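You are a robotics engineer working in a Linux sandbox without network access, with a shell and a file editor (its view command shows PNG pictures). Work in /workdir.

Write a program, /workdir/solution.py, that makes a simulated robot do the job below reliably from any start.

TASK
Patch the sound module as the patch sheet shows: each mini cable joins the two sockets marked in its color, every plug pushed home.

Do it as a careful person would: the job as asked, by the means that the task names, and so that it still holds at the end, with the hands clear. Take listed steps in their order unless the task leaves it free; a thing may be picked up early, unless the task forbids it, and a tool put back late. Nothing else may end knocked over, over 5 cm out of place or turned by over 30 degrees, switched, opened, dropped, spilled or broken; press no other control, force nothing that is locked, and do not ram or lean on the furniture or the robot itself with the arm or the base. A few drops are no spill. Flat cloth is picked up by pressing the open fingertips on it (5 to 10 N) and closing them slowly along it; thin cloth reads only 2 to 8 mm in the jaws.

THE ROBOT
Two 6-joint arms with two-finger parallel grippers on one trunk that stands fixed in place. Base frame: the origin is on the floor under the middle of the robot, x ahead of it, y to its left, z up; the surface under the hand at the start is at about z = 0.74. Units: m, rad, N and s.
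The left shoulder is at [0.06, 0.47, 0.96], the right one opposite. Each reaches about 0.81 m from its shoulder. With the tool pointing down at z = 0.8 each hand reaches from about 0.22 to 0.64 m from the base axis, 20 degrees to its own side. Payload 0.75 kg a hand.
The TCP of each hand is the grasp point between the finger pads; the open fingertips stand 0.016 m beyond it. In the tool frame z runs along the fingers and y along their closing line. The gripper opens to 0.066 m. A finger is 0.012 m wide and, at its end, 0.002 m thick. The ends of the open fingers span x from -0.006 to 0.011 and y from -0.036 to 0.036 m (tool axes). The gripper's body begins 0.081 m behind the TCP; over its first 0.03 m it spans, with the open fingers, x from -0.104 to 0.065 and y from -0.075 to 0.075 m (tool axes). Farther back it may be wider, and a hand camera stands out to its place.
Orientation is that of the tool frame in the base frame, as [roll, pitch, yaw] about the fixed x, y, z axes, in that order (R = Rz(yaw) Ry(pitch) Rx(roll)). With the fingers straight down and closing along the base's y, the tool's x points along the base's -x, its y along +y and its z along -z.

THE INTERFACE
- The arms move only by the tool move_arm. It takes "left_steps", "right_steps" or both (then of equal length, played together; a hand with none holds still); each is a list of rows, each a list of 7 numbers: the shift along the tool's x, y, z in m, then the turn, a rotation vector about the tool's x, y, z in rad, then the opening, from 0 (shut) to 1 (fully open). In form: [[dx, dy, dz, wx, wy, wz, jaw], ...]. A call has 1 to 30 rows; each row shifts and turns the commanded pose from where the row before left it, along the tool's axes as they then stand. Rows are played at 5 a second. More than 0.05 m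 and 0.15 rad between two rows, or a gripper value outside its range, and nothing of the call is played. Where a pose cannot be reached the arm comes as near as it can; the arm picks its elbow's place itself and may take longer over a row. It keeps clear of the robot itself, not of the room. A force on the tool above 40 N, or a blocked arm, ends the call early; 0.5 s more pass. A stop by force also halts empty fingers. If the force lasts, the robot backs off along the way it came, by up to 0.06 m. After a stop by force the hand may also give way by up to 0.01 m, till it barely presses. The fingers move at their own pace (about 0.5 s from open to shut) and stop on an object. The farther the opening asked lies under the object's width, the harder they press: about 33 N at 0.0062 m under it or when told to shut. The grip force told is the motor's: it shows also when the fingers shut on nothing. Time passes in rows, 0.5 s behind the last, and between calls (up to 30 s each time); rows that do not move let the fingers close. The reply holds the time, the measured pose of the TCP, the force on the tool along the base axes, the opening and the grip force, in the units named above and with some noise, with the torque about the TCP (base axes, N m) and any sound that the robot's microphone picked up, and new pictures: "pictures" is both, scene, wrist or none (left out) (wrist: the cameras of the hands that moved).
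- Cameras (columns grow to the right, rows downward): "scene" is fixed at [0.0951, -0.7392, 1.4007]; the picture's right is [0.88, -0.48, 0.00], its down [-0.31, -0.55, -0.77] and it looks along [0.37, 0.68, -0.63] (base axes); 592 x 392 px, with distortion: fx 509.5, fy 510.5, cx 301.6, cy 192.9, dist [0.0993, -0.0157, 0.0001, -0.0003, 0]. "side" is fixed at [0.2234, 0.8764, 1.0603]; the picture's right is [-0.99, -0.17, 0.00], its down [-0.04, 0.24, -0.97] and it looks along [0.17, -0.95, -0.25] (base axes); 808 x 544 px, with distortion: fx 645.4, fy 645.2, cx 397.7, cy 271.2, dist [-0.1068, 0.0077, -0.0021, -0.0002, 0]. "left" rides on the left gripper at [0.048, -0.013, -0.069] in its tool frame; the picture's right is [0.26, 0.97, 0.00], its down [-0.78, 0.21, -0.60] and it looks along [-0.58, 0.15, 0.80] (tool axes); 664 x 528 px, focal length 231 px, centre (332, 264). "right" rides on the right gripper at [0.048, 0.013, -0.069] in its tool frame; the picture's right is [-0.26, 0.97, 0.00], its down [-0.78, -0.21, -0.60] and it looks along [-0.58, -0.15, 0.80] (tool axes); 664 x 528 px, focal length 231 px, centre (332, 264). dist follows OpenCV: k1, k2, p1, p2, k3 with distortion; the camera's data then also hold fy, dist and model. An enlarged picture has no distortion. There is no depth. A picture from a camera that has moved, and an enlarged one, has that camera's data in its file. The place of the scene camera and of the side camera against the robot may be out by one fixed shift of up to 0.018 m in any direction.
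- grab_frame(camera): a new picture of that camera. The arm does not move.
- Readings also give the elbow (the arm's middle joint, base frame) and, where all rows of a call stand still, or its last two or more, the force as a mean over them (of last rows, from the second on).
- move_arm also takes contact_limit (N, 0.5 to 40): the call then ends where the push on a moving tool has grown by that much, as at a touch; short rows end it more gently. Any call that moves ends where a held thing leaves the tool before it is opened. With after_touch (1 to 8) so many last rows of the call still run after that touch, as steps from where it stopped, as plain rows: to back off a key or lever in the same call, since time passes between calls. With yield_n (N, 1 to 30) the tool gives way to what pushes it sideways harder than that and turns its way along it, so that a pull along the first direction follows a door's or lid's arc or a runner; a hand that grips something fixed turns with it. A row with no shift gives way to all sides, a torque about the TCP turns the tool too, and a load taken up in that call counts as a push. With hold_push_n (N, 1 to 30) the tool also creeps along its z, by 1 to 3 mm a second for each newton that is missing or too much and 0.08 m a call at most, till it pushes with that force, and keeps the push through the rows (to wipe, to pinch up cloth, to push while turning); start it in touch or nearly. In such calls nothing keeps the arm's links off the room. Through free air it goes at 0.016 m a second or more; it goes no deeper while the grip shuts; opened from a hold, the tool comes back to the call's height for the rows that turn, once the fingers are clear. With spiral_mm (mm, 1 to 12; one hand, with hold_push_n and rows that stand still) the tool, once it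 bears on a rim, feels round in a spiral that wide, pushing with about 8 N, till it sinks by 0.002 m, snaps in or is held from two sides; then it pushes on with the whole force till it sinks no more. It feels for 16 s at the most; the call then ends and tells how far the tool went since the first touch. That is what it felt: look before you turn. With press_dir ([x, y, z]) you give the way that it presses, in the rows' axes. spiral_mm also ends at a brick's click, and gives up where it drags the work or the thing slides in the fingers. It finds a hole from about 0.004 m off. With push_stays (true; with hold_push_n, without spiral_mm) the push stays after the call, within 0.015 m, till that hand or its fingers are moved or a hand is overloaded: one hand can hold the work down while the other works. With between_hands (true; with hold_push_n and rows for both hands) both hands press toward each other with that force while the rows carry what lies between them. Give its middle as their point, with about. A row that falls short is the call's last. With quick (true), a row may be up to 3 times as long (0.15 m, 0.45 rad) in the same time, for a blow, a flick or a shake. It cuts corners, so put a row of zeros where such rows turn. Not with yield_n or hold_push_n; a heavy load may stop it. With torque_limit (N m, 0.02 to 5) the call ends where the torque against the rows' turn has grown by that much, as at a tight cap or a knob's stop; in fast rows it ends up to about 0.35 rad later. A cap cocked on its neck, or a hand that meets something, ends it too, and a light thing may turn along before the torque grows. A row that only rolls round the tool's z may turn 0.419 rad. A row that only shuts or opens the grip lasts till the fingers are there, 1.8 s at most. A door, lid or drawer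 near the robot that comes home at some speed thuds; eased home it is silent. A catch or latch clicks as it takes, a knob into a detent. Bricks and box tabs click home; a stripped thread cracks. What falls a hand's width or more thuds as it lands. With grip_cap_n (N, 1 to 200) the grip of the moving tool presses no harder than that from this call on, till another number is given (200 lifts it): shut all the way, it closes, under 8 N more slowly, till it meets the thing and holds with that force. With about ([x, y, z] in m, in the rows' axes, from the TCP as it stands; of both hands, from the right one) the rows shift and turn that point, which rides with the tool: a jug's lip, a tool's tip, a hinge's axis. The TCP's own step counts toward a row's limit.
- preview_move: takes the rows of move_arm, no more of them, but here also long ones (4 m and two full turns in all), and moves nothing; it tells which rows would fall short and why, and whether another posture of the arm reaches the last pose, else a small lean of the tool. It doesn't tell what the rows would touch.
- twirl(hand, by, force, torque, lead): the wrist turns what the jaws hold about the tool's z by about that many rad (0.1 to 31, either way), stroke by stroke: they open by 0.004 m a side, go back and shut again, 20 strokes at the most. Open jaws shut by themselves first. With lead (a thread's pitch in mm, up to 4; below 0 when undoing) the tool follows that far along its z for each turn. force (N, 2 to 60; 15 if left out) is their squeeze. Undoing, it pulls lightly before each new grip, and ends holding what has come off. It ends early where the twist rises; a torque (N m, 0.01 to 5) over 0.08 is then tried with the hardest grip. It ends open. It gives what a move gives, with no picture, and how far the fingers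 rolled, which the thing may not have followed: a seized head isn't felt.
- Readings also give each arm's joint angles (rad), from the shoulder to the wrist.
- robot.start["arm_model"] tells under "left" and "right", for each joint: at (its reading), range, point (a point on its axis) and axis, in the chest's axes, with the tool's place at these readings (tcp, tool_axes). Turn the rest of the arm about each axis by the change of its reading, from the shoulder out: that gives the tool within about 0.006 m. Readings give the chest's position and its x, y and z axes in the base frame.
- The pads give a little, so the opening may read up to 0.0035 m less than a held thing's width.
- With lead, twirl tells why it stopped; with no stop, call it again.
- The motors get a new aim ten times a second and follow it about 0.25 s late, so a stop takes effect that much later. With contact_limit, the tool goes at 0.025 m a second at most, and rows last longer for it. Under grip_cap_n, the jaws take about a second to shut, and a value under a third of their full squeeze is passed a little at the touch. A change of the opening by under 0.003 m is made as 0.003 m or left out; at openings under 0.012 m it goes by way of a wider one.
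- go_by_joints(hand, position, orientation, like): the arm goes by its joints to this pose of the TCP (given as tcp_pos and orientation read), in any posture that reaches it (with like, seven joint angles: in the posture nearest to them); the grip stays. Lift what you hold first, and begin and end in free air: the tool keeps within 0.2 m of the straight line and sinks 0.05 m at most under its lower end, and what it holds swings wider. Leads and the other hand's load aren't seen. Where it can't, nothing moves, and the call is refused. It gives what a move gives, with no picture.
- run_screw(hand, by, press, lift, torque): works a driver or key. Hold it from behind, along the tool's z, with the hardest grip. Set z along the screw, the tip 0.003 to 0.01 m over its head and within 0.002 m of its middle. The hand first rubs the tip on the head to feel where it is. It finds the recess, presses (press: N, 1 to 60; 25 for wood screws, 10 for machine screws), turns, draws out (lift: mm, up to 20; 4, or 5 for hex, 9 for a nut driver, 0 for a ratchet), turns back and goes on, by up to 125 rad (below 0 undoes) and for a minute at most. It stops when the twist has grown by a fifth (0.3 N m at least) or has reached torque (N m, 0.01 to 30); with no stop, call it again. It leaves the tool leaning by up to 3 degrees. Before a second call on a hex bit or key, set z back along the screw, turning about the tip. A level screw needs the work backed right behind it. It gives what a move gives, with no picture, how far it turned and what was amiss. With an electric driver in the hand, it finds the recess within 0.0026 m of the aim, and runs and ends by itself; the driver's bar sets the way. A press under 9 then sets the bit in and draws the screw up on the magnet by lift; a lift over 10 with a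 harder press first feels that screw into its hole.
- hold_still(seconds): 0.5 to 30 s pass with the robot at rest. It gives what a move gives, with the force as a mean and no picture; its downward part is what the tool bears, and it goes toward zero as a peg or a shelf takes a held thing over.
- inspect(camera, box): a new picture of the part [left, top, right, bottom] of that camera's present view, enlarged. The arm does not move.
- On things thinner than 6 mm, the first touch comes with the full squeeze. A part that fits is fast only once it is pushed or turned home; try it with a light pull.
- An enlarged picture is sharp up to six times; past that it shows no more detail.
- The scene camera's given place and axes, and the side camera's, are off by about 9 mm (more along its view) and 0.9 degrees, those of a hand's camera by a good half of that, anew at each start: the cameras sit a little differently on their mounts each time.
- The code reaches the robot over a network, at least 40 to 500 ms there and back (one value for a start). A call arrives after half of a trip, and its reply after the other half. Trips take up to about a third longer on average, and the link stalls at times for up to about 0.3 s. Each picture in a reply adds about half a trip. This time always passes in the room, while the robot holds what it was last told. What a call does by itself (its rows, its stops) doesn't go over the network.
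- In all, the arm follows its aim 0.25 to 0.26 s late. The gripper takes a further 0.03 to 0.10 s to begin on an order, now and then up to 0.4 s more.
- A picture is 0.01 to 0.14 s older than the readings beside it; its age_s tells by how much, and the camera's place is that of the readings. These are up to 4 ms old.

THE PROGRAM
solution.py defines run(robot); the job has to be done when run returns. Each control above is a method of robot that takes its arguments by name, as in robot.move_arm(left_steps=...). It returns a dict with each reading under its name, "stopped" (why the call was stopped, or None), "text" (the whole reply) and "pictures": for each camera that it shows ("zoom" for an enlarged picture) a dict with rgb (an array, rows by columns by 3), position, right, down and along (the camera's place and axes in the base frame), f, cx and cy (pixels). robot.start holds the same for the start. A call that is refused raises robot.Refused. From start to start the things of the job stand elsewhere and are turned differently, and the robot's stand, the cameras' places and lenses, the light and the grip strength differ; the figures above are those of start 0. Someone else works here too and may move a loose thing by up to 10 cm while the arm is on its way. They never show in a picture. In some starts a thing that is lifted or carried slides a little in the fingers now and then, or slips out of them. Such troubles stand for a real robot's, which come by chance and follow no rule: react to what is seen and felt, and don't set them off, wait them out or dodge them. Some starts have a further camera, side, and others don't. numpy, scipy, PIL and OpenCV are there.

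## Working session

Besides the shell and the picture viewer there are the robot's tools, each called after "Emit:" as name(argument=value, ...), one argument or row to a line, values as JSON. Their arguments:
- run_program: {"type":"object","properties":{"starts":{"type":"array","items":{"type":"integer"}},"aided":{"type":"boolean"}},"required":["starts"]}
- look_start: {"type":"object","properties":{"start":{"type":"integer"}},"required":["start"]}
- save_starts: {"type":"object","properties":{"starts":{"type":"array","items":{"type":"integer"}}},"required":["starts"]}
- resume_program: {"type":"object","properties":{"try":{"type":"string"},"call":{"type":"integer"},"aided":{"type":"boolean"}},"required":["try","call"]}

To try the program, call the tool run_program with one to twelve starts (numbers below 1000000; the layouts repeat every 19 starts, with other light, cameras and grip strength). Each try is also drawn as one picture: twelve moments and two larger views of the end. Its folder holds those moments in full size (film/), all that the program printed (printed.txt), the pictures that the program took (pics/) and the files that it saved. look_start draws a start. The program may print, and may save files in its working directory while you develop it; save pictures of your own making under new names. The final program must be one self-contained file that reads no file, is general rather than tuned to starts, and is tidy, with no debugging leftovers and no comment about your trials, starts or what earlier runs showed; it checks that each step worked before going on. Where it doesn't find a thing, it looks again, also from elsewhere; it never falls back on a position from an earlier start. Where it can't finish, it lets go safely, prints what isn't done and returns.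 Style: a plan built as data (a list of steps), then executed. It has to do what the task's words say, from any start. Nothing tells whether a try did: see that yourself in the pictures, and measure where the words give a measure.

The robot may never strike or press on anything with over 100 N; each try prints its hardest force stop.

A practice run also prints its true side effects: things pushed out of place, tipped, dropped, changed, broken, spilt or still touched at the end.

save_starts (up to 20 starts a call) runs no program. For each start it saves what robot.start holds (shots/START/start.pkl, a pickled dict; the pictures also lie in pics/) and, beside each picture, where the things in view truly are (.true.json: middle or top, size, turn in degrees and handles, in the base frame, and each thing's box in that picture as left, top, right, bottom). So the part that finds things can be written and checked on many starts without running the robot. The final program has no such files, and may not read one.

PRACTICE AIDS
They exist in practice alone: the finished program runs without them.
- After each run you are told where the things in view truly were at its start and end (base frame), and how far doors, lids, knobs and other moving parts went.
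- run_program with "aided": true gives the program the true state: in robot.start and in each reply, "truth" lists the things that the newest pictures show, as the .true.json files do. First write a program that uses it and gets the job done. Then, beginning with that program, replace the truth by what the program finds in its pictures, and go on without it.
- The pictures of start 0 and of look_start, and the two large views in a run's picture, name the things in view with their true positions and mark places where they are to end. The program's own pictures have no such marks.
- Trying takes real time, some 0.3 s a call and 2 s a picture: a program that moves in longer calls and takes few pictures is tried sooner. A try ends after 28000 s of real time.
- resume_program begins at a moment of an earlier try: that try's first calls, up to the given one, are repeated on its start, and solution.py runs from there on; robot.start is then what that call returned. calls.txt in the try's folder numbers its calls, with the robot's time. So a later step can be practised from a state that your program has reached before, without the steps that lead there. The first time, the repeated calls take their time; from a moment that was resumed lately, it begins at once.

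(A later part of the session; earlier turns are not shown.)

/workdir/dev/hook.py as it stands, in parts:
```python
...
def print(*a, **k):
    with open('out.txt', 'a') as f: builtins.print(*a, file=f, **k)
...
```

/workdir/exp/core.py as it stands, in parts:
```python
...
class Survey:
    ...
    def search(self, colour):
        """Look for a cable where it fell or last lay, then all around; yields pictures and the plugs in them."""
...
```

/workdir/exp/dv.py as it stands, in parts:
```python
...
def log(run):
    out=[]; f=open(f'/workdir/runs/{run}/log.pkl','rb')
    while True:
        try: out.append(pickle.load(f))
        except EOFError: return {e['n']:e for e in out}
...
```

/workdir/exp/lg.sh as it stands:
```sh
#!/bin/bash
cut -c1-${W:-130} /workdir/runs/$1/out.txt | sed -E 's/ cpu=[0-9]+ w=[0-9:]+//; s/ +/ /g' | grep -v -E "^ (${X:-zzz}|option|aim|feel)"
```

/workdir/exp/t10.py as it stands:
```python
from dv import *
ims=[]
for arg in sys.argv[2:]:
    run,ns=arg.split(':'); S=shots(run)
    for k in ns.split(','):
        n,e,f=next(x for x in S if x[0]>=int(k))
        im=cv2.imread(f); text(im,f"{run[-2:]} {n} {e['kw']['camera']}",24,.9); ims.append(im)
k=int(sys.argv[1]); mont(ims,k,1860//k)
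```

```bash
cd /workdir; X="over|regrip|pin|standing|try|panel|drive" W=110 exp/lg.sh 031_start37 | awk '/pick green/{on=1} /hover/{on=0} on' | head -70; echo; X="over|regrip|pin|standing|try|panel|drive" W=110 exp/lg.sh 031_start36 | grep -B14 -A12 "pushes the"
```

```text
[8 t=10] pick green
 pick [0.96, inf, 0.65, inf] left [0.503 0.205 0.744] 95.0 0.024499999999999997
 touch 4.6 0.7564 [-7. 3.3 8.2]
 shut 0.01 [-1.9 1.2 -3.6]
 resting [0. 0. 0.001] 270 1.4 [ 0.3 0.2 -0. -1.1 -0. -0.7] 0.063
[18 t=34] swivel left
 swivel 0.0076 [ 1.1 0.2 10. ]
 grip 0.9 back 26.5 depth 4.0 [58.4 -0.3]
[23 t=46] lift left
[26 t=60] take_hanging right
 approach 0 -28 0.051 [ 0.61 -0.03 1.77 0.84 0.8 -0.52] [0.407 0. 0.973] [ 0. -0. -1.]
 approach -10 -28 0.033 [0.83 0.22 1.16 0.28 1.16 0.27] [ 0.39 -0.002 1.039] [-0.17 -0.23 -0.96]
 home [-60.6 3.3 57.7] 3.5 [-0.16 -0.17 -0.97] [-4.8 -5.2 -3.5]
 home [-15. -0.3 13. ] 0.7 [-0.16 -0.16 -0.97] [1.5 0.1 2.3]
 home [-9.3 -0.4 2.1] 1.7 [-0.18 -0.2 -0.96] [-4.4 -5.4 -2.1]
 home [-10.3 2.2 -1.2] 0.2 [-0.17 -0.18 -0.97] [-5.1 -5.3 -1.3]
 home [-8.1 3.8 0. ] 0.0 [-0.17 -0.21 -0.96] [-3.6 -4.7 -2.2]
green: the right hand pushes the green plug away
[42 t=78] recover green
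 grip 0.88 back 26.7 depth 4.7 [57.6 -1.9]
[46 t=84] take_hanging right
 approach 40 -28 0.051 [ 0.44 0.64 0.78 0.95 1.68 -0.84] [0.407 0. 0.973] [ 0. -0. -1.]
 approach 30 -21 0.042 [ 0.57 0.64 0.69 0.87 1.61 -0.51] [0.396 0.007 1.024] [-0.21 -0.09 -0.97]
 home [-58.2 5.9 55.9] 3.7 [-0.2 -0.15 -0.97] [ 3.5 2.6 -1.4]
 home [-22. -2.1 15.2] 1.3 [-0.2 -0.17 -0.96] [-7.6 -6.7 -3.5]
 home [-10.8 -1.3 -1.4] 0.4 [-0.24 -0.14 -0.96] [-5.2 -4.5 -1.4]
 home [-8. -1.6 -3.4] 3.1 [-0.26 -0.1 -0.96] [-8.4 -6.9 -3.1]
 home [-6.5 1.3 -6.9] 0.0 [-0.25 -0.09 -0.96] [7.7 6. 1.6]
 home [-2.8 -1.5 -8.1] 0.0 [-0.26 -0. -0.97] [-6.5 -5.9 -2.6]
green: the right hand cannot go straight there
[62 t=103] recover green
 grip 0.96 back 26.6 depth 4.6 [57.6 -1.6]
[65 t=106] recover green
 grip 0.97 back 26.6 depth 4.6 [58.1 -1.7]
[68 t=108] recover green
 grip 0.97 back 26.6 depth 4.5 [58. -1.7]
[71 t=111] take_hanging right
 approach -20 -7 0.071 [ 1.31 -0.06 2.26 -1.93 0.71 2.36] [0.407 0. 0.973] [ 0. -0. -1.]
 approach -20 0 0.07 [ 1.24 0.14 1.97 -1.96 0.74 2.03] [0.423 0.017 1.025] [ 0.18 -0.09 -0.98]
 home [-64.9 1.4 18.5] 0.3 [ 0.18 -0.09 -0.98] [-1. -4.5 -1. ]
 home [-20. -3.2 6.7] 3.9 [ 0.25 -0.09 -0.96] [-2.7 -5.1 -0.5]
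 home [-1.9 -2.2 -4.9] 1.8 [ 0.29 -0.09 -0.95] [-1.3 -4.3 0.8]
 home [-0. 0.4 -4.1] 1.3 [ 0.27 -0.09 -0.96] [ 0.1 0.3 -3.3]
 home [1.6 1. 0.9] 0.0 [ 0.25 -0.07 -0.97] [-0.1 -0.6 -3.4]
 shut 0.0065 [ 0.1 -1.2 -0.2]
 grip 0.88 back 28.0 depth 18.3 [ 94.2 168. ]
[89 t=137] take_hanging right
[89 t=137] spread
 approach 0 -21 0.026 [0.78 0.39 0.95 0.38 1.29 0.03] [0.405 0.014 1.02 ] [-0.2 -0.22 -0.96]
 home [-60.8 1.5 57.2] 0.4 [-0.19 -0.2 -0.96] [-5.1 -5.2 -4.1]
 home [-18. -4.1 14.9] 0.9 [-0.2 -0.18 -0.96] [0.9 0.9 2.9]
 home [-11.7 1.1 -5.8] 0.0 [-0.24 -0.19 -0.95] [-5.3 -6.2 -3.1]
green: the right hand pushes the green plug away
[103 t=162] recover green
 grip 0.98 back 26.5 depth 4.4 [57.7 -1.5]
[107 t=167] take_hanging right
 approach -10 -35 0.052 [ 0.66 -0.1 1.9 0.89 0.63 -0.37] [0.407 0. 0.973] [ 0. -0. -1.]
 approach -40 -35 0.034 [ 1.05 0.21 1.24 -0.25 1.02 1.14] [0.396 0.013 1.027] [-0.21 -0.18 -0.96]
 home [-55. -0.4 57. ] 1.4 [-0.25 -0.14 -0.96] [-2.6 -5.8 -3.8]
 home [-15.3 -1.4 13.4] 2.3 [-0.19 -0.15 -0.97] [-3.9 -4.3 -1.9]
 home [-2.6 3.1 1.1] 3.8 [-0.17 -0.16 -0.97] [-4.3 -5.4 -1.6]
 home [ 0.6 1.9 -1.8] 3.7 [-0.23 -0.14 -0.96] [0.9 0.3 2.9]
 shut 0.0095 [0.9 0. 0.3]
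 grip 1.08 back 33.4 depth 11.7 [49.9 -6.7]
[122 t=185] spread
 grip 1.04 back 26.1 depth 3.1 [58.2 -1.4]
 grip 1.07 back 32.5 depth 9.5 [51.9 -6. ]

 neighbour 0.0127
 touch 6.4 0.7564 [-6. 2.1 14.1]
 shut 0.0099 [ 1.3 -0.3 -3.4]
 resting [0. 0. 0.] 165 0.6 [-0. 0.6 -0.7 -0. 0.7 0. ] 0.054
[377 t=510] swivel left
 swivel 0.0096 [ 3.6 0.1 13.9]
 grip 0.99 back 26.2 depth 4.6 [58.4 -0.9]
[382 t=518] lift left
[384 t=527] take_hanging right
 approach 0 -28 0.051 [ 0.66 -0.13 1.88 0.86 0.82 -0.56] [0.349 0. 0.973] [ 0. -0. -1.]
 approach 0 -35 0.052 [ 0.75 0.09 1.94 1.41 0.7 -1.06] [0.328 0.035 0.965] [ 0.05 0.13 -0.99]
 home [-70.3 -6.3 45.4] 3.5 [ 0.11 0.05 -0.99] [ 0.3 -0.8 2.2]
 home [ 19.5 -15. -4. ] 9.9 [ 0.1 -0.09 -0.99] [-3.8 -4.1 0.1]
 home [25. -8.6 -6.8] 1.2 [ 0.05 -0.05 -1. ] [-4.6 -3.8 -0.9]
purple: the right hand pushes the purple plug away
[396 t=542] recover purple
 grip 0.93 back 26.3 depth 4.8 [58. -1.1]
[400 t=546] take_hanging right
 approach 40 -28 0.051 [ 0.49 0.49 1.02 0.94 1.64 -0.94] [0.349 0. 0.973] [ 0. -0. -1.]
 approach 50 -35 0.05 [ 0.6 0.66 0.85 0.94 1.75 -0.92] [ 0.336 -0.009 0.977] [ 0.06 -0.01 -1. ]
 home [-59.7 -0.2 45.9] 0.8 [ 0.07 0. -1. ] [-8. -5.2 -2.9]
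 home [-21.6 4.6 10.3] 0.7 [ 0.07 -0. -1. ] [8.2 6.8 0.8]
 home [-6. -0.3 0.8] 4.2 [ 0.11 -0.06 -0.99] [8.4 6.4 1.4]
 home [ 4. -0.1 -3.6] 4.3 [ 0.1 -0. -0.99] [-7.6 -6.6 -1.5]
 home [ 5. 1.6 -2.1] 0.0 [ 0.12 -0.05 -0.99] [8.3 6.8 0.8]
 home [-0.5 -1.8 0.7] 0.0 [ 0.07 0.03 -1. ] [ 6.3 6.7 -0.2]
 shut 0.0096 [-3.7 -4.1 -0.6]
```

```bash
cd /workdir; cat src/b_arm.py; cat src/h_survey.py
```

```text
# ---------------------------------------------------------------------- arms

UPPER_ARM, FOREARM, HAND = np.hypot(0.3, 0.06), 0.3, 0.2
ELBOW_OFFSET = np.arctan2(0.06, 0.3)
# Working ranges: the elbow and the wrist stay bent, away from their singularities.
JOINT_LOW = np.array([-2.6, -1.5, ELBOW_OFFSET + 0.3, -2.95, 0.25, -2.95])
JOINT_HIGH = np.array([2.6, 1.17, 2.9, 2.95, 2.1, 2.95])
# How far friction lets each joint rest behind its command, and how that grows with each metre of reach.
JOINT_PLAY = np.array([0.0025, 0.0085, 0.0075, 0.003, 0.004, 0.003])
LOAD_PLAY = np.array([0, 0.023, 0, 0, 0, 0])
JOINT_STIFFNESS = np.array([160, 215, 440, 52, 110, 50])
SHOULDER, WRIST = np.array([0, 1, 0, 0, 0, 0]), np.array([0, 0, 0, 1, 1, 1])
FULL_OPENING = 0.066
FINGER_END, FINGER_MIDDLE = 0.016, 0.0045
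BODY_SPHERES = 10


def hand_spheres(side, opening):
    """Spheres (x, y, z, radius) that cover a hand, in its tool frame: first its body, then its fingers."""
    spheres = [(0, 0, -0.14, 0.04), (0, 0, -0.19, 0.036),
               (0.054, -0.014 * side, -0.078, 0.016), (0.036, -0.013 * side, -0.092, 0.012),
               (-0.087, 0, -0.116, 0.026), (-0.05, 0, -0.118, 0.022)]
    spheres += [(0, y, -0.103, 0.027) for y in (-0.052, -0.018, 0.018, 0.052)]
    for z, radius in ((0.012, 0.004), (0.002, 0.007), (-0.012, 0.011), (-0.032, 0.017), (-0.058, 0.023)):
        aside = opening / 2 + 0.7 * radius - 0.002
        spheres += [(FINGER_MIDDLE, sign * aside, z, radius) for sign in (-1, 1)]
    return np.array(spheres)


class Arm:
    """One arm's kinematics and its latest readings."""

    def __init__(self, name, start):
        self.name, self.side = name, SIDE[name]
        self.shoulder = np.array(start["chest position"]) + (0.06, 0.47 * self.side, 0)
        self.lead, self.looseness = np.zeros(6), np.ones(6)
        self.jaw = 1.0
        self.grip = None
        self.read(start)
        self.lens = Picture(start["pictures"][name])
        self.mount = inverse(self.pose) @ self.lens.pose
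        self.home = self.solve(frame(attitude(-0.5 * self.side, 25 * DEG), (0.3, 0.24 * self.side, 1.1)))[0]

    def read(self, reply):
        turn = Rotation.from_euler("xyz", reply[self.name + "_orientation"])
        self.pose = frame(turn.as_matrix(), reply[self.name + "_tcp_pos"])
        self.joints = self.solve(self.pose)[0]
        self.opening = reply[self.name + "_opening"]
        self.force = np.array(reply[self.name + "_wrist_force"])  # DEV

    def links(self, joints):
        """The tool's pose and the elbow's place for joint angles."""
        q = np.moveaxis(joints, -1, 0)
        waist = about(Z, q[0])
        upper, fore = waist @ about(Y, q[1] + ELBOW_OFFSET), waist @ about(Y, q[1] + q[2])
        tool = fore @ about(Z, q[3]) @ about(Y, q[4]) @ about(Z, q[5])
        elbow = self.shoulder + UPPER_ARM * upper[..., 2]
        return frame(tool, elbow + FOREARM * fore[..., 2] + HAND * tool[..., 2]), elbow

    def solve(self, pose):
        """Joint angles for a tool pose, and their least margin (negative: out of reach)."""
        wrist = pose[..., :3, 3] - HAND * pose[..., :3, 2] - self.shoulder
        cosine = (length(wrist) ** 2 - UPPER_ARM ** 2 - FOREARM ** 2) / (2 * UPPER_ARM * FOREARM)
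        bend = np.arccos(np.clip(cosine, -1, 1))
        waist = np.arctan2(wrist[..., 1], wrist[..., 0])
        lean = (np.arctan2(length(wrist[..., :2]), wrist[..., 2])
                - np.arctan2(FOREARM * np.sin(bend), UPPER_ARM + FOREARM * np.cos(bend)))
        w = about(Y, -lean - bend) @ about(Z, -waist) @ pose[..., :3, :3]
        joints = np.stack([waist, lean - ELBOW_OFFSET, bend + ELBOW_OFFSET,
                           np.arctan2(w[..., 1, 2], w[..., 0, 2]),
                           np.arccos(np.clip(w[..., 2, 2], -1, 1)),
                           np.arctan2(w[..., 2, 1], -w[..., 2, 0])], -1)
        return joints, np.minimum(joints - JOINT_LOW, JOINT_HIGH - joints).min(-1)

    def spheres(self, joints, opening=None):
        """Centres and radii of spheres that cover the hand and the arm."""
        pose, elbow = self.links(joints)
        hand = hand_spheres(self.side, self.opening if opening is None else opening)
        centres = hand[:, :3] @ np.swapaxes(pose[..., :3, :3], -1, -2) + pose[..., None, :3, 3]
        wrist = pose[..., :3, 3] - HAND * pose[..., :3, 2]
        arm = [wrist + (elbow - wrist) * part for part in (0.2, 0.4, 0.6, 0.8, 1)]
        return np.concatenate([centres, np.stack(arm, -2)], -2), np.r_[hand[:, 3], [0.04] * len(arm)]

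    def play(self, joints):
        reach = UPPER_ARM * np.sin(joints[1] + ELBOW_OFFSET) + FOREARM * np.sin(joints[1] + joints[2])
        return (JOINT_PLAY + LOAD_PLAY * reach) * self.looseness

    def aims(self, track):
        """Joint commands for a track, from the present one on: each joint is led by its play."""
        aims, lead = [self.joints + self.lead], self.lead
        for before, joints in zip([self.joints, *track], track):
            lead = np.clip(lead + 10 * (joints - before), -self.play(joints), self.play(joints))
            aims.append(joints + lead)
        return np.array(aims)

    def follow(self, before, aims):
        """Tell from where a free move has ended how far each joint's command now leads it."""
        errors, play, joints = np.linspace(-0.05, 0.05, 101)[:, None], self.play(self.joints), before
        moved, leads = self.joints - before, (aims[0] - before, aims[-1] - self.joints)
        if 0.004 < abs(moved[1]) < 0.3 and leads[0][1] * np.sign(moved[1]) < -0.8 * play[1] and leads[1][1] * moved[1] > 0:
            # The shoulder has turned back, which shows how much play it has.
            ratio = abs(leads[1] - leads[0])[1] / (2 * play[1])
            self.looseness[1] = np.clip(self.looseness[1] * np.clip(ratio, 0.7, 1.3) ** 0.3, 0.7, 1.2)
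        for aim in aims:
            joints = np.clip(joints, aim + errors - play, aim + errors + play)
        best = ((abs(joints - self.joints) - 0.002).clip(0) + 0.3 * abs(errors)).argmin(0)
        self.lead = aims[-1] + errors[best, 0] - self.joints

    def slopes(self, point):
        """How a point of the tool, given in its frame, moves with each joint: one row a joint."""
        places = self.links(self.joints + 1e-6 * np.eye(7, 6))[0][:, :3] @ (*point, 1)
        return (places[:6] - places[6]) / 1e-6

    def give(self, force):
        """How far the joints give way when the tool exerts a force."""
        return self.slopes((0, 0, 0)) @ force / JOINT_STIFFNESS

    def steps(self, track):
        """Shifts and turns, in the tool's axes, from each pose of a joint track to the next."""
        poses = self.links(track)[0]
        steps = inverse(poses[:-1]) @ poses[1:]
        return np.c_[steps[:, :3, 3], rotation_vector(steps)]



# ------------------------------------------------------------- finding things

def levelled(camera, board, slope=0.0):
    """A board's pose in the base frame, with the tilt error of the camera's pose taken out."""
    seen = camera @ board
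    up = seen[:3, :3] @ (np.sin(slope), 0, np.cos(slope))
    return shift(camera[:3, 3]) @ frame(aligning(up, Z)) @ shift(-camera[:3, 3]) @ seen


# How a plug is searched for: how far it may be turned in its expected plane and tilted out of it, how much nearer
# it may be than that plane, and the least merit that convinces.
Search = collections.namedtuple("Search", "swing tilt scales merit")
LYING_ANYWHERE, LYING_NEAR = Search(np.pi, 0.12, (1, 1.2), 0.8), Search(36 * DEG, 0.04, (0.85, 1, 1.18), 0.74)
HANGING_ANYWHERE = Search(72 * DEG, 0.5, (0.5, 0.64, 0.8, 1, 1.25, 1.55), 0.76)
HANGING_NEAR = Search(36 * DEG, 0.4, (0.85, 1, 1.18), 0.84)


def plugs_in(picture, colour, plane, spread, search):
    """Plugs of a colour in a picture, as frames in the base frame, the most convincing first."""
    likeness, plane = picture.likeness(colour), inverse(picture.pose) @ plane
    fits = [fit_plug(picture, likeness, plug, view_ranges(plug, 0.2 * length(plug[:3, 3]), search.tilt))
            for plug in spot_plugs(picture, likeness, plane, spread, search.swing, search.scales)]
    plugs_in.last = fits  # DEV
    least = max([search.merit] + [merit - 0.2 for _, merit in fits])
    return [picture.pose @ plug for plug, merit in sorted(fits, key=lambda fit: -fit[1]) if merit > least]


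class Survey:
    """Finds the module, the sheet and the loose cables with the hands' cameras."""

    def __init__(self, rig):
        self.rig, self.world, self.arms = rig, rig.world, rig.arms
        self.lying = {}

    def view(self, arm, target, distance, pitch=0.0):
        """Joints that point the hand at a target from a distance, near the wished pitch."""
        turns, tilts, rolls, ways = combinations(np.arange(-90, 91, 15) * DEG, np.arange(-15, 46, 7.5) * DEG,
                                                 np.arange(-90, 91, 30) * DEG, distance * np.array([1, 1.2, 1.45]))
        poses = frame(attitude(turns, pitch + tilts, rolls), target) @ shift(np.outer(-ways, Z) - 0.02 * X)
        wished = attitude(0, pitch)
        costs = 3 * length(poses[:, :3, 2] - wished[:, 2]) + length(poses[:, :3, 0] - wished[:, 0]) + 2 * ways / distance
        return self.rig.cheapest(arm, poses, costs, "a view", room=0.06)

    def find_module(self):
        """Find the panel from above, and see where each camera sits on its hand."""
        guess, panels, unseen = shift((0.43, 0, PANEL_Z)), [], list(self.arms)
        for pitch, x in ((8, 0.32), (-5, 0.3), (25, 0.34), (15, 0.26)):
            self.rig.route({arm: arm.solve(frame(attitude(0, pitch * DEG), (x, 0.13 * arm.side, 1.1)))[0]
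                            for arm in self.arms})
            for arm in self.arms:
                picture = self.rig.look(arm)
                mount = find_mount([picture, arm.lens], arm.mount, arm.opening) if arm in unseen else None
                if mount is not None:
                    arm.mount = mount
                    unseen.remove(arm)
                camera = arm.pose @ arm.mount
                panel = PANEL.find(picture, inverse(camera) @ guess, 0.17)
                if panel is not None:
                    panels.append(levelled(camera, panel))
            if len(panels) >= 2 and not unseen:
                break
        if unseen or not panels or np.ptp(panels, axis=0)[:3, 3].max() > 0.06:
            raise Trouble("the module was not seen clearly")
        self.world.place_panel(panels)

    def read_sheet(self):
        """Find the sheet behind the module and read which sockets each colour joins."""
        guess = frame(about(Y, -SHEET_SLOPE), self.world.panel[:3, 3] + (0.22, 0, 0.135))
        self.world.sheet = guess @ shift(0.04 * Z)
        for arm in sorted(self.arms, key=lambda arm: -arm.side * guess[1, 3]) * 2:
            other = self.rig.other(arm)
            self.rig.route({arm: self.view(arm, guess[:3, 3], 0.36, 60 * DEG), other: other.home})
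            picture = self.rig.look(arm, guess[:3, 3] - 0.02 * Z, 0.46)
            sheet = SHEET.find(picture, inverse(picture.pose) @ guess, 0.13)
            if sheet is None:
                continue
            guess = levelled(picture.pose, sheet, SHEET_SLOPE)
            guess[2, 3] = TABLE_Z - SHEET_FOOT * np.sin(SHEET_SLOPE)
            self.world.sheet = guess
            discs = picture.pixel(carry(sheet, SHEET.dots[:, None] + 0.004 * about(Z, np.arange(6))[..., 0]))
            if not (picture.shows(discs) & picture.clear(discs)).all():
                continue
            shares = {colour: sample(picture.likeness(colour), discs).mean(1) for colour in COLOURS}
            wiring = {colour: [socket for socket, part in zip(SOCKETS, share) if part > 0.6]
                      for colour, share in shares.items() if share.max() > 0.6}
            if wiring and all(len(sockets) == 2 for sockets in wiring.values()):
                self.world.wiring = wiring
                return
        raise Trouble("the patch sheet could not be read")

    def places(self):
        """Places to search: beside the module first, then all around it and on it."""
        return [carry(self.world.panel, (x, y, TABLE_Z - PANEL_Z))
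                for x, y in ((-0.05, 0.3), (-0.05, -0.3), (-0.15, 0.2), (-0.15, -0.2), (-0.15, 0), (0.08, 0.27),
                             (0.08, -0.27), (-0.14, 0.42), (-0.14, -0.42), (0.03, 0.45), (0.03, -0.45), (0, 0.08), (0, -0.08))]

    def note_plugs(self, picture, colour, place, spread):
        """The loose plugs of a colour that lie around a place; remembers where they are."""
        plugs, eye = plugs_in(picture, colour, shift([*place[:2], TABLE_Z + 0.008]), spread, LYING_ANYWHERE), picture.pose[:3, 3]
        for socket in set(self.world.wiring[colour]) & set(self.world.entered):
            standing = self.world.socket(socket) + 0.015 * Z
            plugs = [plug for plug in plugs if length(np.cross(unit(on_axis(plug, PLUG_MIDDLE) - eye), standing - eye)) > 0.025]
        if plugs:
            self.lying[colour] = np.mean([on_axis(plug, PLUG_MIDDLE) for plug in plugs[:2]], 0)
        return plugs[:2]

    def find_cables(self):
        """Look at the table on both sides of the module and note where the plugs lie."""
        places = dict(zip(self.arms, self.places()))
        self.rig.route({arm: self.view(arm, place, 0.3, 5 * DEG) for arm, place in places.items()})
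        for arm, place in places.items():
            picture = self.rig.look(arm, place, 0.46)
            for colour in self.world.wiring:
                self.note_plugs(picture, colour, place, 0.24)

    def search(self, colour):
        """Look for a cable where it fell or last lay, then all around; yields pictures and the plugs in them."""
        known = [self.rig.dropped.pop(colour, None), self.lying.get(colour)]
        for place in [place for place in known if place is not None] + self.places():
            place = np.array([*place[:2], TABLE_Z])
            arm = min(self.arms, key=lambda arm: length(place - arm.shoulder))
            other = self.rig.other(arm)
            arm.jaw, other.jaw, arm.grip, other.grip = 1.0, 1.0, None, None
            self.rig.route({arm: self.view(arm, place, 0.22 if self.world.over_module(place, 0.03) else 0.15), other: other.home})
            picture = self.rig.look(arm, place, 0.26)
            plugs = self.note_plugs(picture, colour, place, 0.16)
            if plugs:
                yield picture, plugs
```

```bash
cd /workdir; X="over|regrip|home|grip|approach" W=120 exp/lg.sh 031_start43 | awk '/hover .*\(0, 2\)/{on=1} on' | head -60
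```

```text
[594 t=818] hover ('left', (0, 2), 48)
 hover 1.61 [-0.93 0.61 1.87 1.61 0.62 -2.24]
 panel [ 7.6 3.3 -7.1] 307 0.75
[597 t=824] enter ('left', (0, 2), 48)
 pin [ 0.2 -1.6 31.7] [-1.8 -0.2] 164 0.54 [-3.6 2.6 1.5] 3
 pin [-0.7 -2.4 6.1] [ 0.4 -0. ] 161 0.56 [ 0.8 -0.3 1.8] 4
 try -0.3 [0. 0. 0.]
 pin [ 0.9 -0.7 5.3] [1.3 0. ] 158 0.55 [-1.1 3. 1.7] 5
 standing 0.91 [ 0.9 -0.1 -3.1] [3.1 1.1] rim 3.4 held [ 0.6 -0.3 -3.2] [-3.7 2.1 5. ]
 drive 5 False [ 0.1 0.5 -4.8] [-2.2 -0.2 7.4]
 standing 0.88 [ 0.7 0.5 -7. ] [3. 2.8] rim 7.3 held [ 1.3 -0.3 -7.3] [-2.2 -0.2 7.4]
[607 t=836] push_home ('left', (0, 2), 48)
 drive 30 False [-0.4 0.6 -6.7] [-7.5 3. 8.2]
 standing 0.85 [ 0.2 0.3 -11.3] [0.2 1.8] rim 11.3 held [ 1. -0.2 -11.8] [-7.5 3. 8.2]
[610 t=840] take_standing ('left', (0, 2), 48)
 standing 0.91 [ -0.6 0.1 -11.6] [-1.7 1.6] rim 11.6 held [ 1.6 2.5 -5.8] [ 3.1 -3.6 -3.6]
 shut 0.01 [-2.4 2.4 2.4]
 drive 34 False [-0.6 0.7 -2.5] [-4.8 6.3 5.5]
 standing 0.76 [ -0.6 0.6 -11.4] [-0.9 2.9] rim 11.4 held [ -0.5 -0.7 -15.2] [-4.8 6.3 5.5]
[618 t=848] take_standing ('left', (0, 2), 48)
 standing 0.97 [ -0.2 0. -11.8] [-1. 1.6] rim 11.7 held [-0.9 -0.1 -8. ] [ 3.9 -2.9 -2.5]
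 shut 0.0099 [-0.5 -0.2 0. ]
 drive 37 False [-0.8 -0.2 -2.1] [-0.5 1.3 0.6]
 standing 0.72 [ 0.6 0.5 -11.6] [2.2 1.8] rim 11.8 held [ -1.4 1.9 -18.6] [-0.5 1.3 0.6]
orange: the orange plug did not go home
[626 t=857] recover orange
[628 t=860] hover ('left', (0, 2), 48)
 hover 1.77 [-0.93 0.63 1.79 1.39 0.65 -2.07]
 panel [ 1.2 2.7 -7.7] 280 0.7
[630 t=861] push_home ('left', (0, 2), 48)
[630 t=861] take_standing ('left', (0, 2), 48)
 standing 1.0 [ 0.3 0.7 -11.7] [1. 2.5] rim 11.8 held [ -1.2 -2.6 -11.8] [-2.7 3.3 2. ]
 shut 0.0095 [-0.3 1. 1.6]
 drive 30 False [-0.7 -0.2 -2. ] [1. 1.5 5.4]
 standing 0.78 [ 0.3 0.6 -11.5] [1. 2.8] rim 11.6 held [ 0.7 0.1 -12. ] [1. 1.5 5.4]
[638 t=872] take_standing ('left', (0, 2), 48)
 standing 0.93 [ 2.9 0.7 -9.6] [5. 3.1] rim 9.4 held [-1.7 -0.7 -9.7] [ 1.8 -3.9 -2.8]
 shut 0.0094 [-1.7 0.6 0. ]
 drive 34 False [-0.4 0.9 -4.4] [-0.6 0.7 1.2]
 standing 0.63 [-1.1 -2.5 -3.8] [-1.1 -1.7] rim 3.9 held [ -1.6 -1.1 -19.4] [-0.6 0.7 1.2]
orange: the orange plug has left its socket
[645 t=878] recover orange
[650 t=884] hover ('left', (0, 2), 48)
 hover 1.61 [-0.91 0.6 1.84 1.49 0.58 -2.09]
 STOPPED 651 stopped in row 4 (left hand): the force on the tool passed its limit at 40 N (the readings are from after
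orange: a move ended early (stopped in row 4 (left hand): the force on the tool passed its limit at 40 N (the readings a
[652 t=887] recover orange
 STOPPED 653 stopped in row 4 (left hand): the arm was blocked; the commanded pose is now the measured one
[653 t=889] recover orange
[658 t=894] hover ('left', (0, 2), 48)
 hover 4.56 [-0.87 0.65 1.62 0.83 0.67 -1.48]
 panel [-20.4 13.5 -7.8] 292 0.74
[661 t=900] enter ('left', (0, 2), 48)
 pin [ 0.4 -9.1 36.9] [-0.1 -0.8] 156 0.55 [-3.5 3.6 1.2] 2
 pin [-1.1 -2.8 10.3] [-4.9 -1.4] 138 0.54 [ 1.2 -2.4 1.8] 3
 pin [-1.7 -0.6 7.2] [-4.7 -0.6] 146 0.54 [1.7 0. 0.6] 1
 pin [ 1.1 -0.6 9.2] [4.2 0.7] 162 0.59 [ 1.1 -0.1 0.8] 2
 try -0.3 [0. 0. 0.]
 pin [ 0.4 -0.3 7.6] [2.3 1.1] 164 0.61 [-2.2 1.6 1.2] 3
 pin [-7.9 -2.8 10.4] [-12.6 2. ] 156 0.58 [-0.6 0.4 1.2] 1
```

```bash
cd /workdir/exp; python3 t10.py 4 031_start43:598,602,606,610,614,620,626,632,644,648,654,664 >/dev/null
```

```text
(no output)
```

View /workdir/v/a.png

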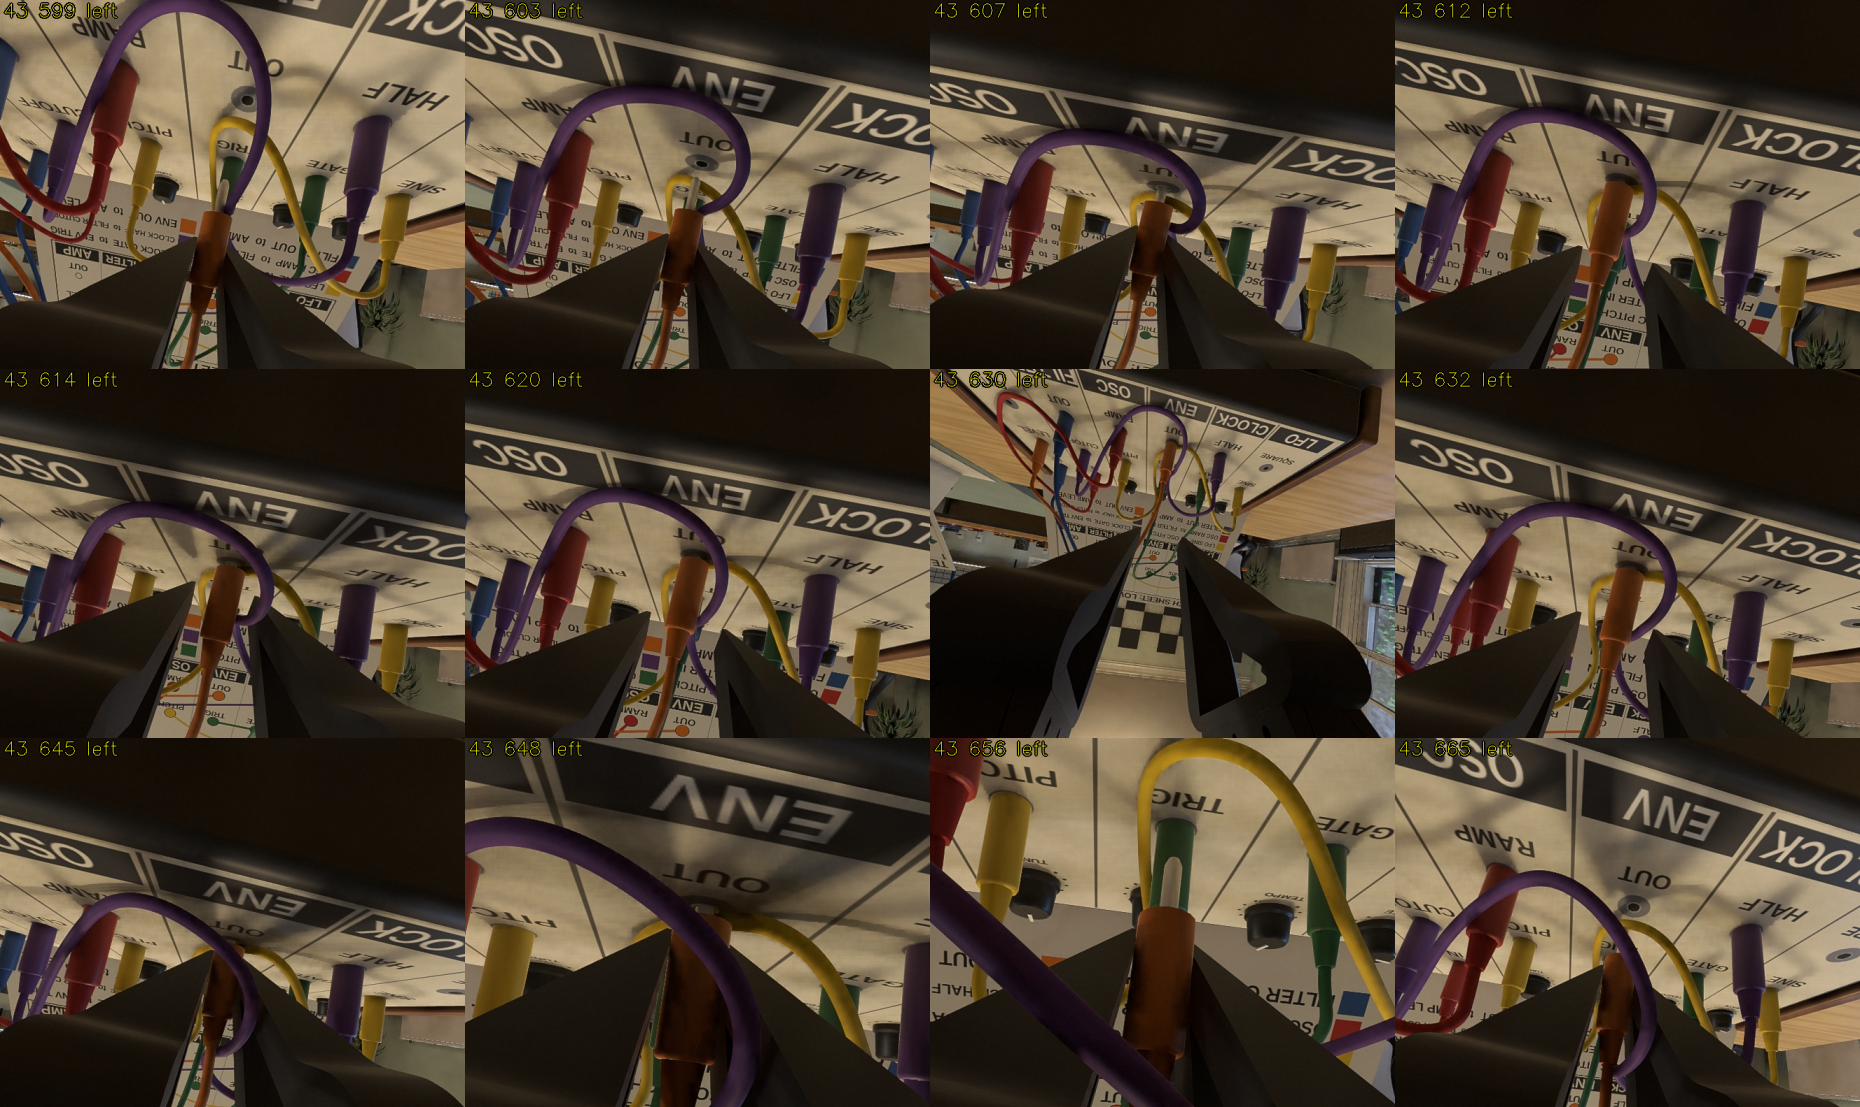

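```bash
cd /workdir/exp; python3 - <<'E'
from dv import *
L=log('031_start43')
for n in range(642,662):
    e=L[n]
    if e['name']!='move_arm': continue
    t=e['text']; import re
    g=lambda k: re.search(k+r': (.*)',t)[1]
    print(n,len(e['kw'].get('left_steps',[])),g('left_tcp_pos'),g('left_wrist_force'),g('left_opening'),(re.search('heard.*',t) or [''])[0])
E
cd ..; X="over|regrip|home|grip|approach" W=120 exp/lg.sh 031_start39 | awk '/hover .*\(2, 4\)/{on=1} on' | head -24
```

```text
643 1 [0.4655, 0.1297, 0.8134] [-1.7, 0.6, 0.0] 0.0094 
644 7 [0.4644, 0.1297, 0.8036] [-0.6, 0.7, 1.2] 0.0097 
646 4 [0.4606, 0.1326, 0.8044] [9.6, -12.6, -25.3] 0.0097 
647 1 [0.4605, 0.1328, 0.8045] [10.7, -11.5, -21.8] 0.0097 
649 0 [0.4603, 0.133, 0.8046] [11.1, -10.3, -23.8] 0.0097 
650 0 [0.46, 0.1332, 0.8047] [9.6, -11.0, -23.4] 0.0097 
651 4 [0.4535, 0.1385, 0.8049] [-6.5, 4.9, 3.8] 0.0099 
652 4 [0.4547, 0.1394, 0.8051] [-13.0, 5.4, 5.2] 0.0097 
653 4 [0.4521, 0.1395, 0.8065] [4.8, -3.4, -1.0] 0.0099 
654 4 [0.4463, 0.1428, 0.8084] [9.8, -11.4, -13.7] 0.0097 
655 1 [0.4514, 0.1387, 0.8447] [2.2, -2.2, -0.7] 0.0095 
657 0 [0.4512, 0.1389, 0.8446] [2.5, -2.4, -0.7] 0.0097 
658 0 [0.4511, 0.1391, 0.8445] [1.1, -2.3, -1.3] 0.0097 
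659 14 [0.4679, 0.1342, 0.9018] [-12.1, 9.5, -9.3] 0.0097 
660 9 [0.4214, 0.1322, 0.8891] [5.6, -2.0, -6.9] 0.0097 
[427 t=616] hover ('right', (2, 4), 48)
 hover 9.48 [ 0.32 0.65 1.82 1.26 0.93 -2.28]
 panel [12.4 12.5 5.9] 172 0.64
[429 t=622] enter ('right', (2, 4), 48)
 pin [-0.7 0.4 26.5] [-0.4 -0.9] 165 0.61 [-4.7 -1.3 0.8] 2
 pin [ 0.1 1.1 10.1] [-0.7 -1.5] 135 0.54 [1.4 0.8 2.7] 1
 try -0.3 [0. 0. 0.]
 pin [2.8 1.4 7.9] [-1.3 -2. ] 130 0.51 [0.1 0. 1.6] 1
 pin [-4.5 9.2 11.9] [-11.3 3.8] 126 0.5 [-1.2 0.1 1.7] 1
 pin [-1.4 8.8 21.3] [-9.9 3.9] 144 0.54 [1.3 0.4 1.3] 1
 pin [12.5 -1.7 4.4] [ 3.2 12.8] 134 0.53 [0. 0.9 2.5] 1
 pin [ -2.5 -11.5 5.3] [ 0. -6.6] 127 0.49 [-1. 0.9 1.4] 1
 pin [ 6.6 -0.8 16.4] [ 0.7 -5.3] 141 0.58 [-2.7 -0.5 1.5] 1
 standing 0.43 [ 0. -0.3 -0.6] [-0.9 -1.6] rim 0.4 held [ 3.9 -2. -0.6] [-2.5 -1.2 5.6]
 pin [ 0. 0.2 32.9] [0.5 1.2] 164 0.6 [ 3.9 2.3 -3.1] 2
 pin [ 0.7 -1.4 10.9] [-1.6 -0.9] 126 0.47 [-2.5 -1. 3.4] 1
 try -0.3 [ 0.1 1. -0.4]
 pin [ 5.4 1.9 13.9] [-1.5 0.4] 122 0.5 [0.6 1.4 1.3] 1
 standing 0.67 [-7.6 0.8 0.5] [-13.7 -1.2] rim -0.4 held [ 0.6 2. -0.7] [-3.2 -2.6 8.8]
 try -1.5 [ 0.2 1.5 -0.5]
 pin [ 5.3 2.8 10.4] [-2.4 0.6] 114 0.46 [-0.3 0. 0.9] 1
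 pin [ 2.9 -0.2 5.3] [-2.5 -0.8] 137 0.47 [ 0.3 -0.3 1. ] 1
 pin [-2. 5.2 6.9] [-5.9 6.3] 126 0.46 [-1.8 -0.4 1.7] 1
 pin [-2.1 2.6 16. ] [-8.2 4.9] 132 0.54 [-1.5 0.5 1.4] 1
```

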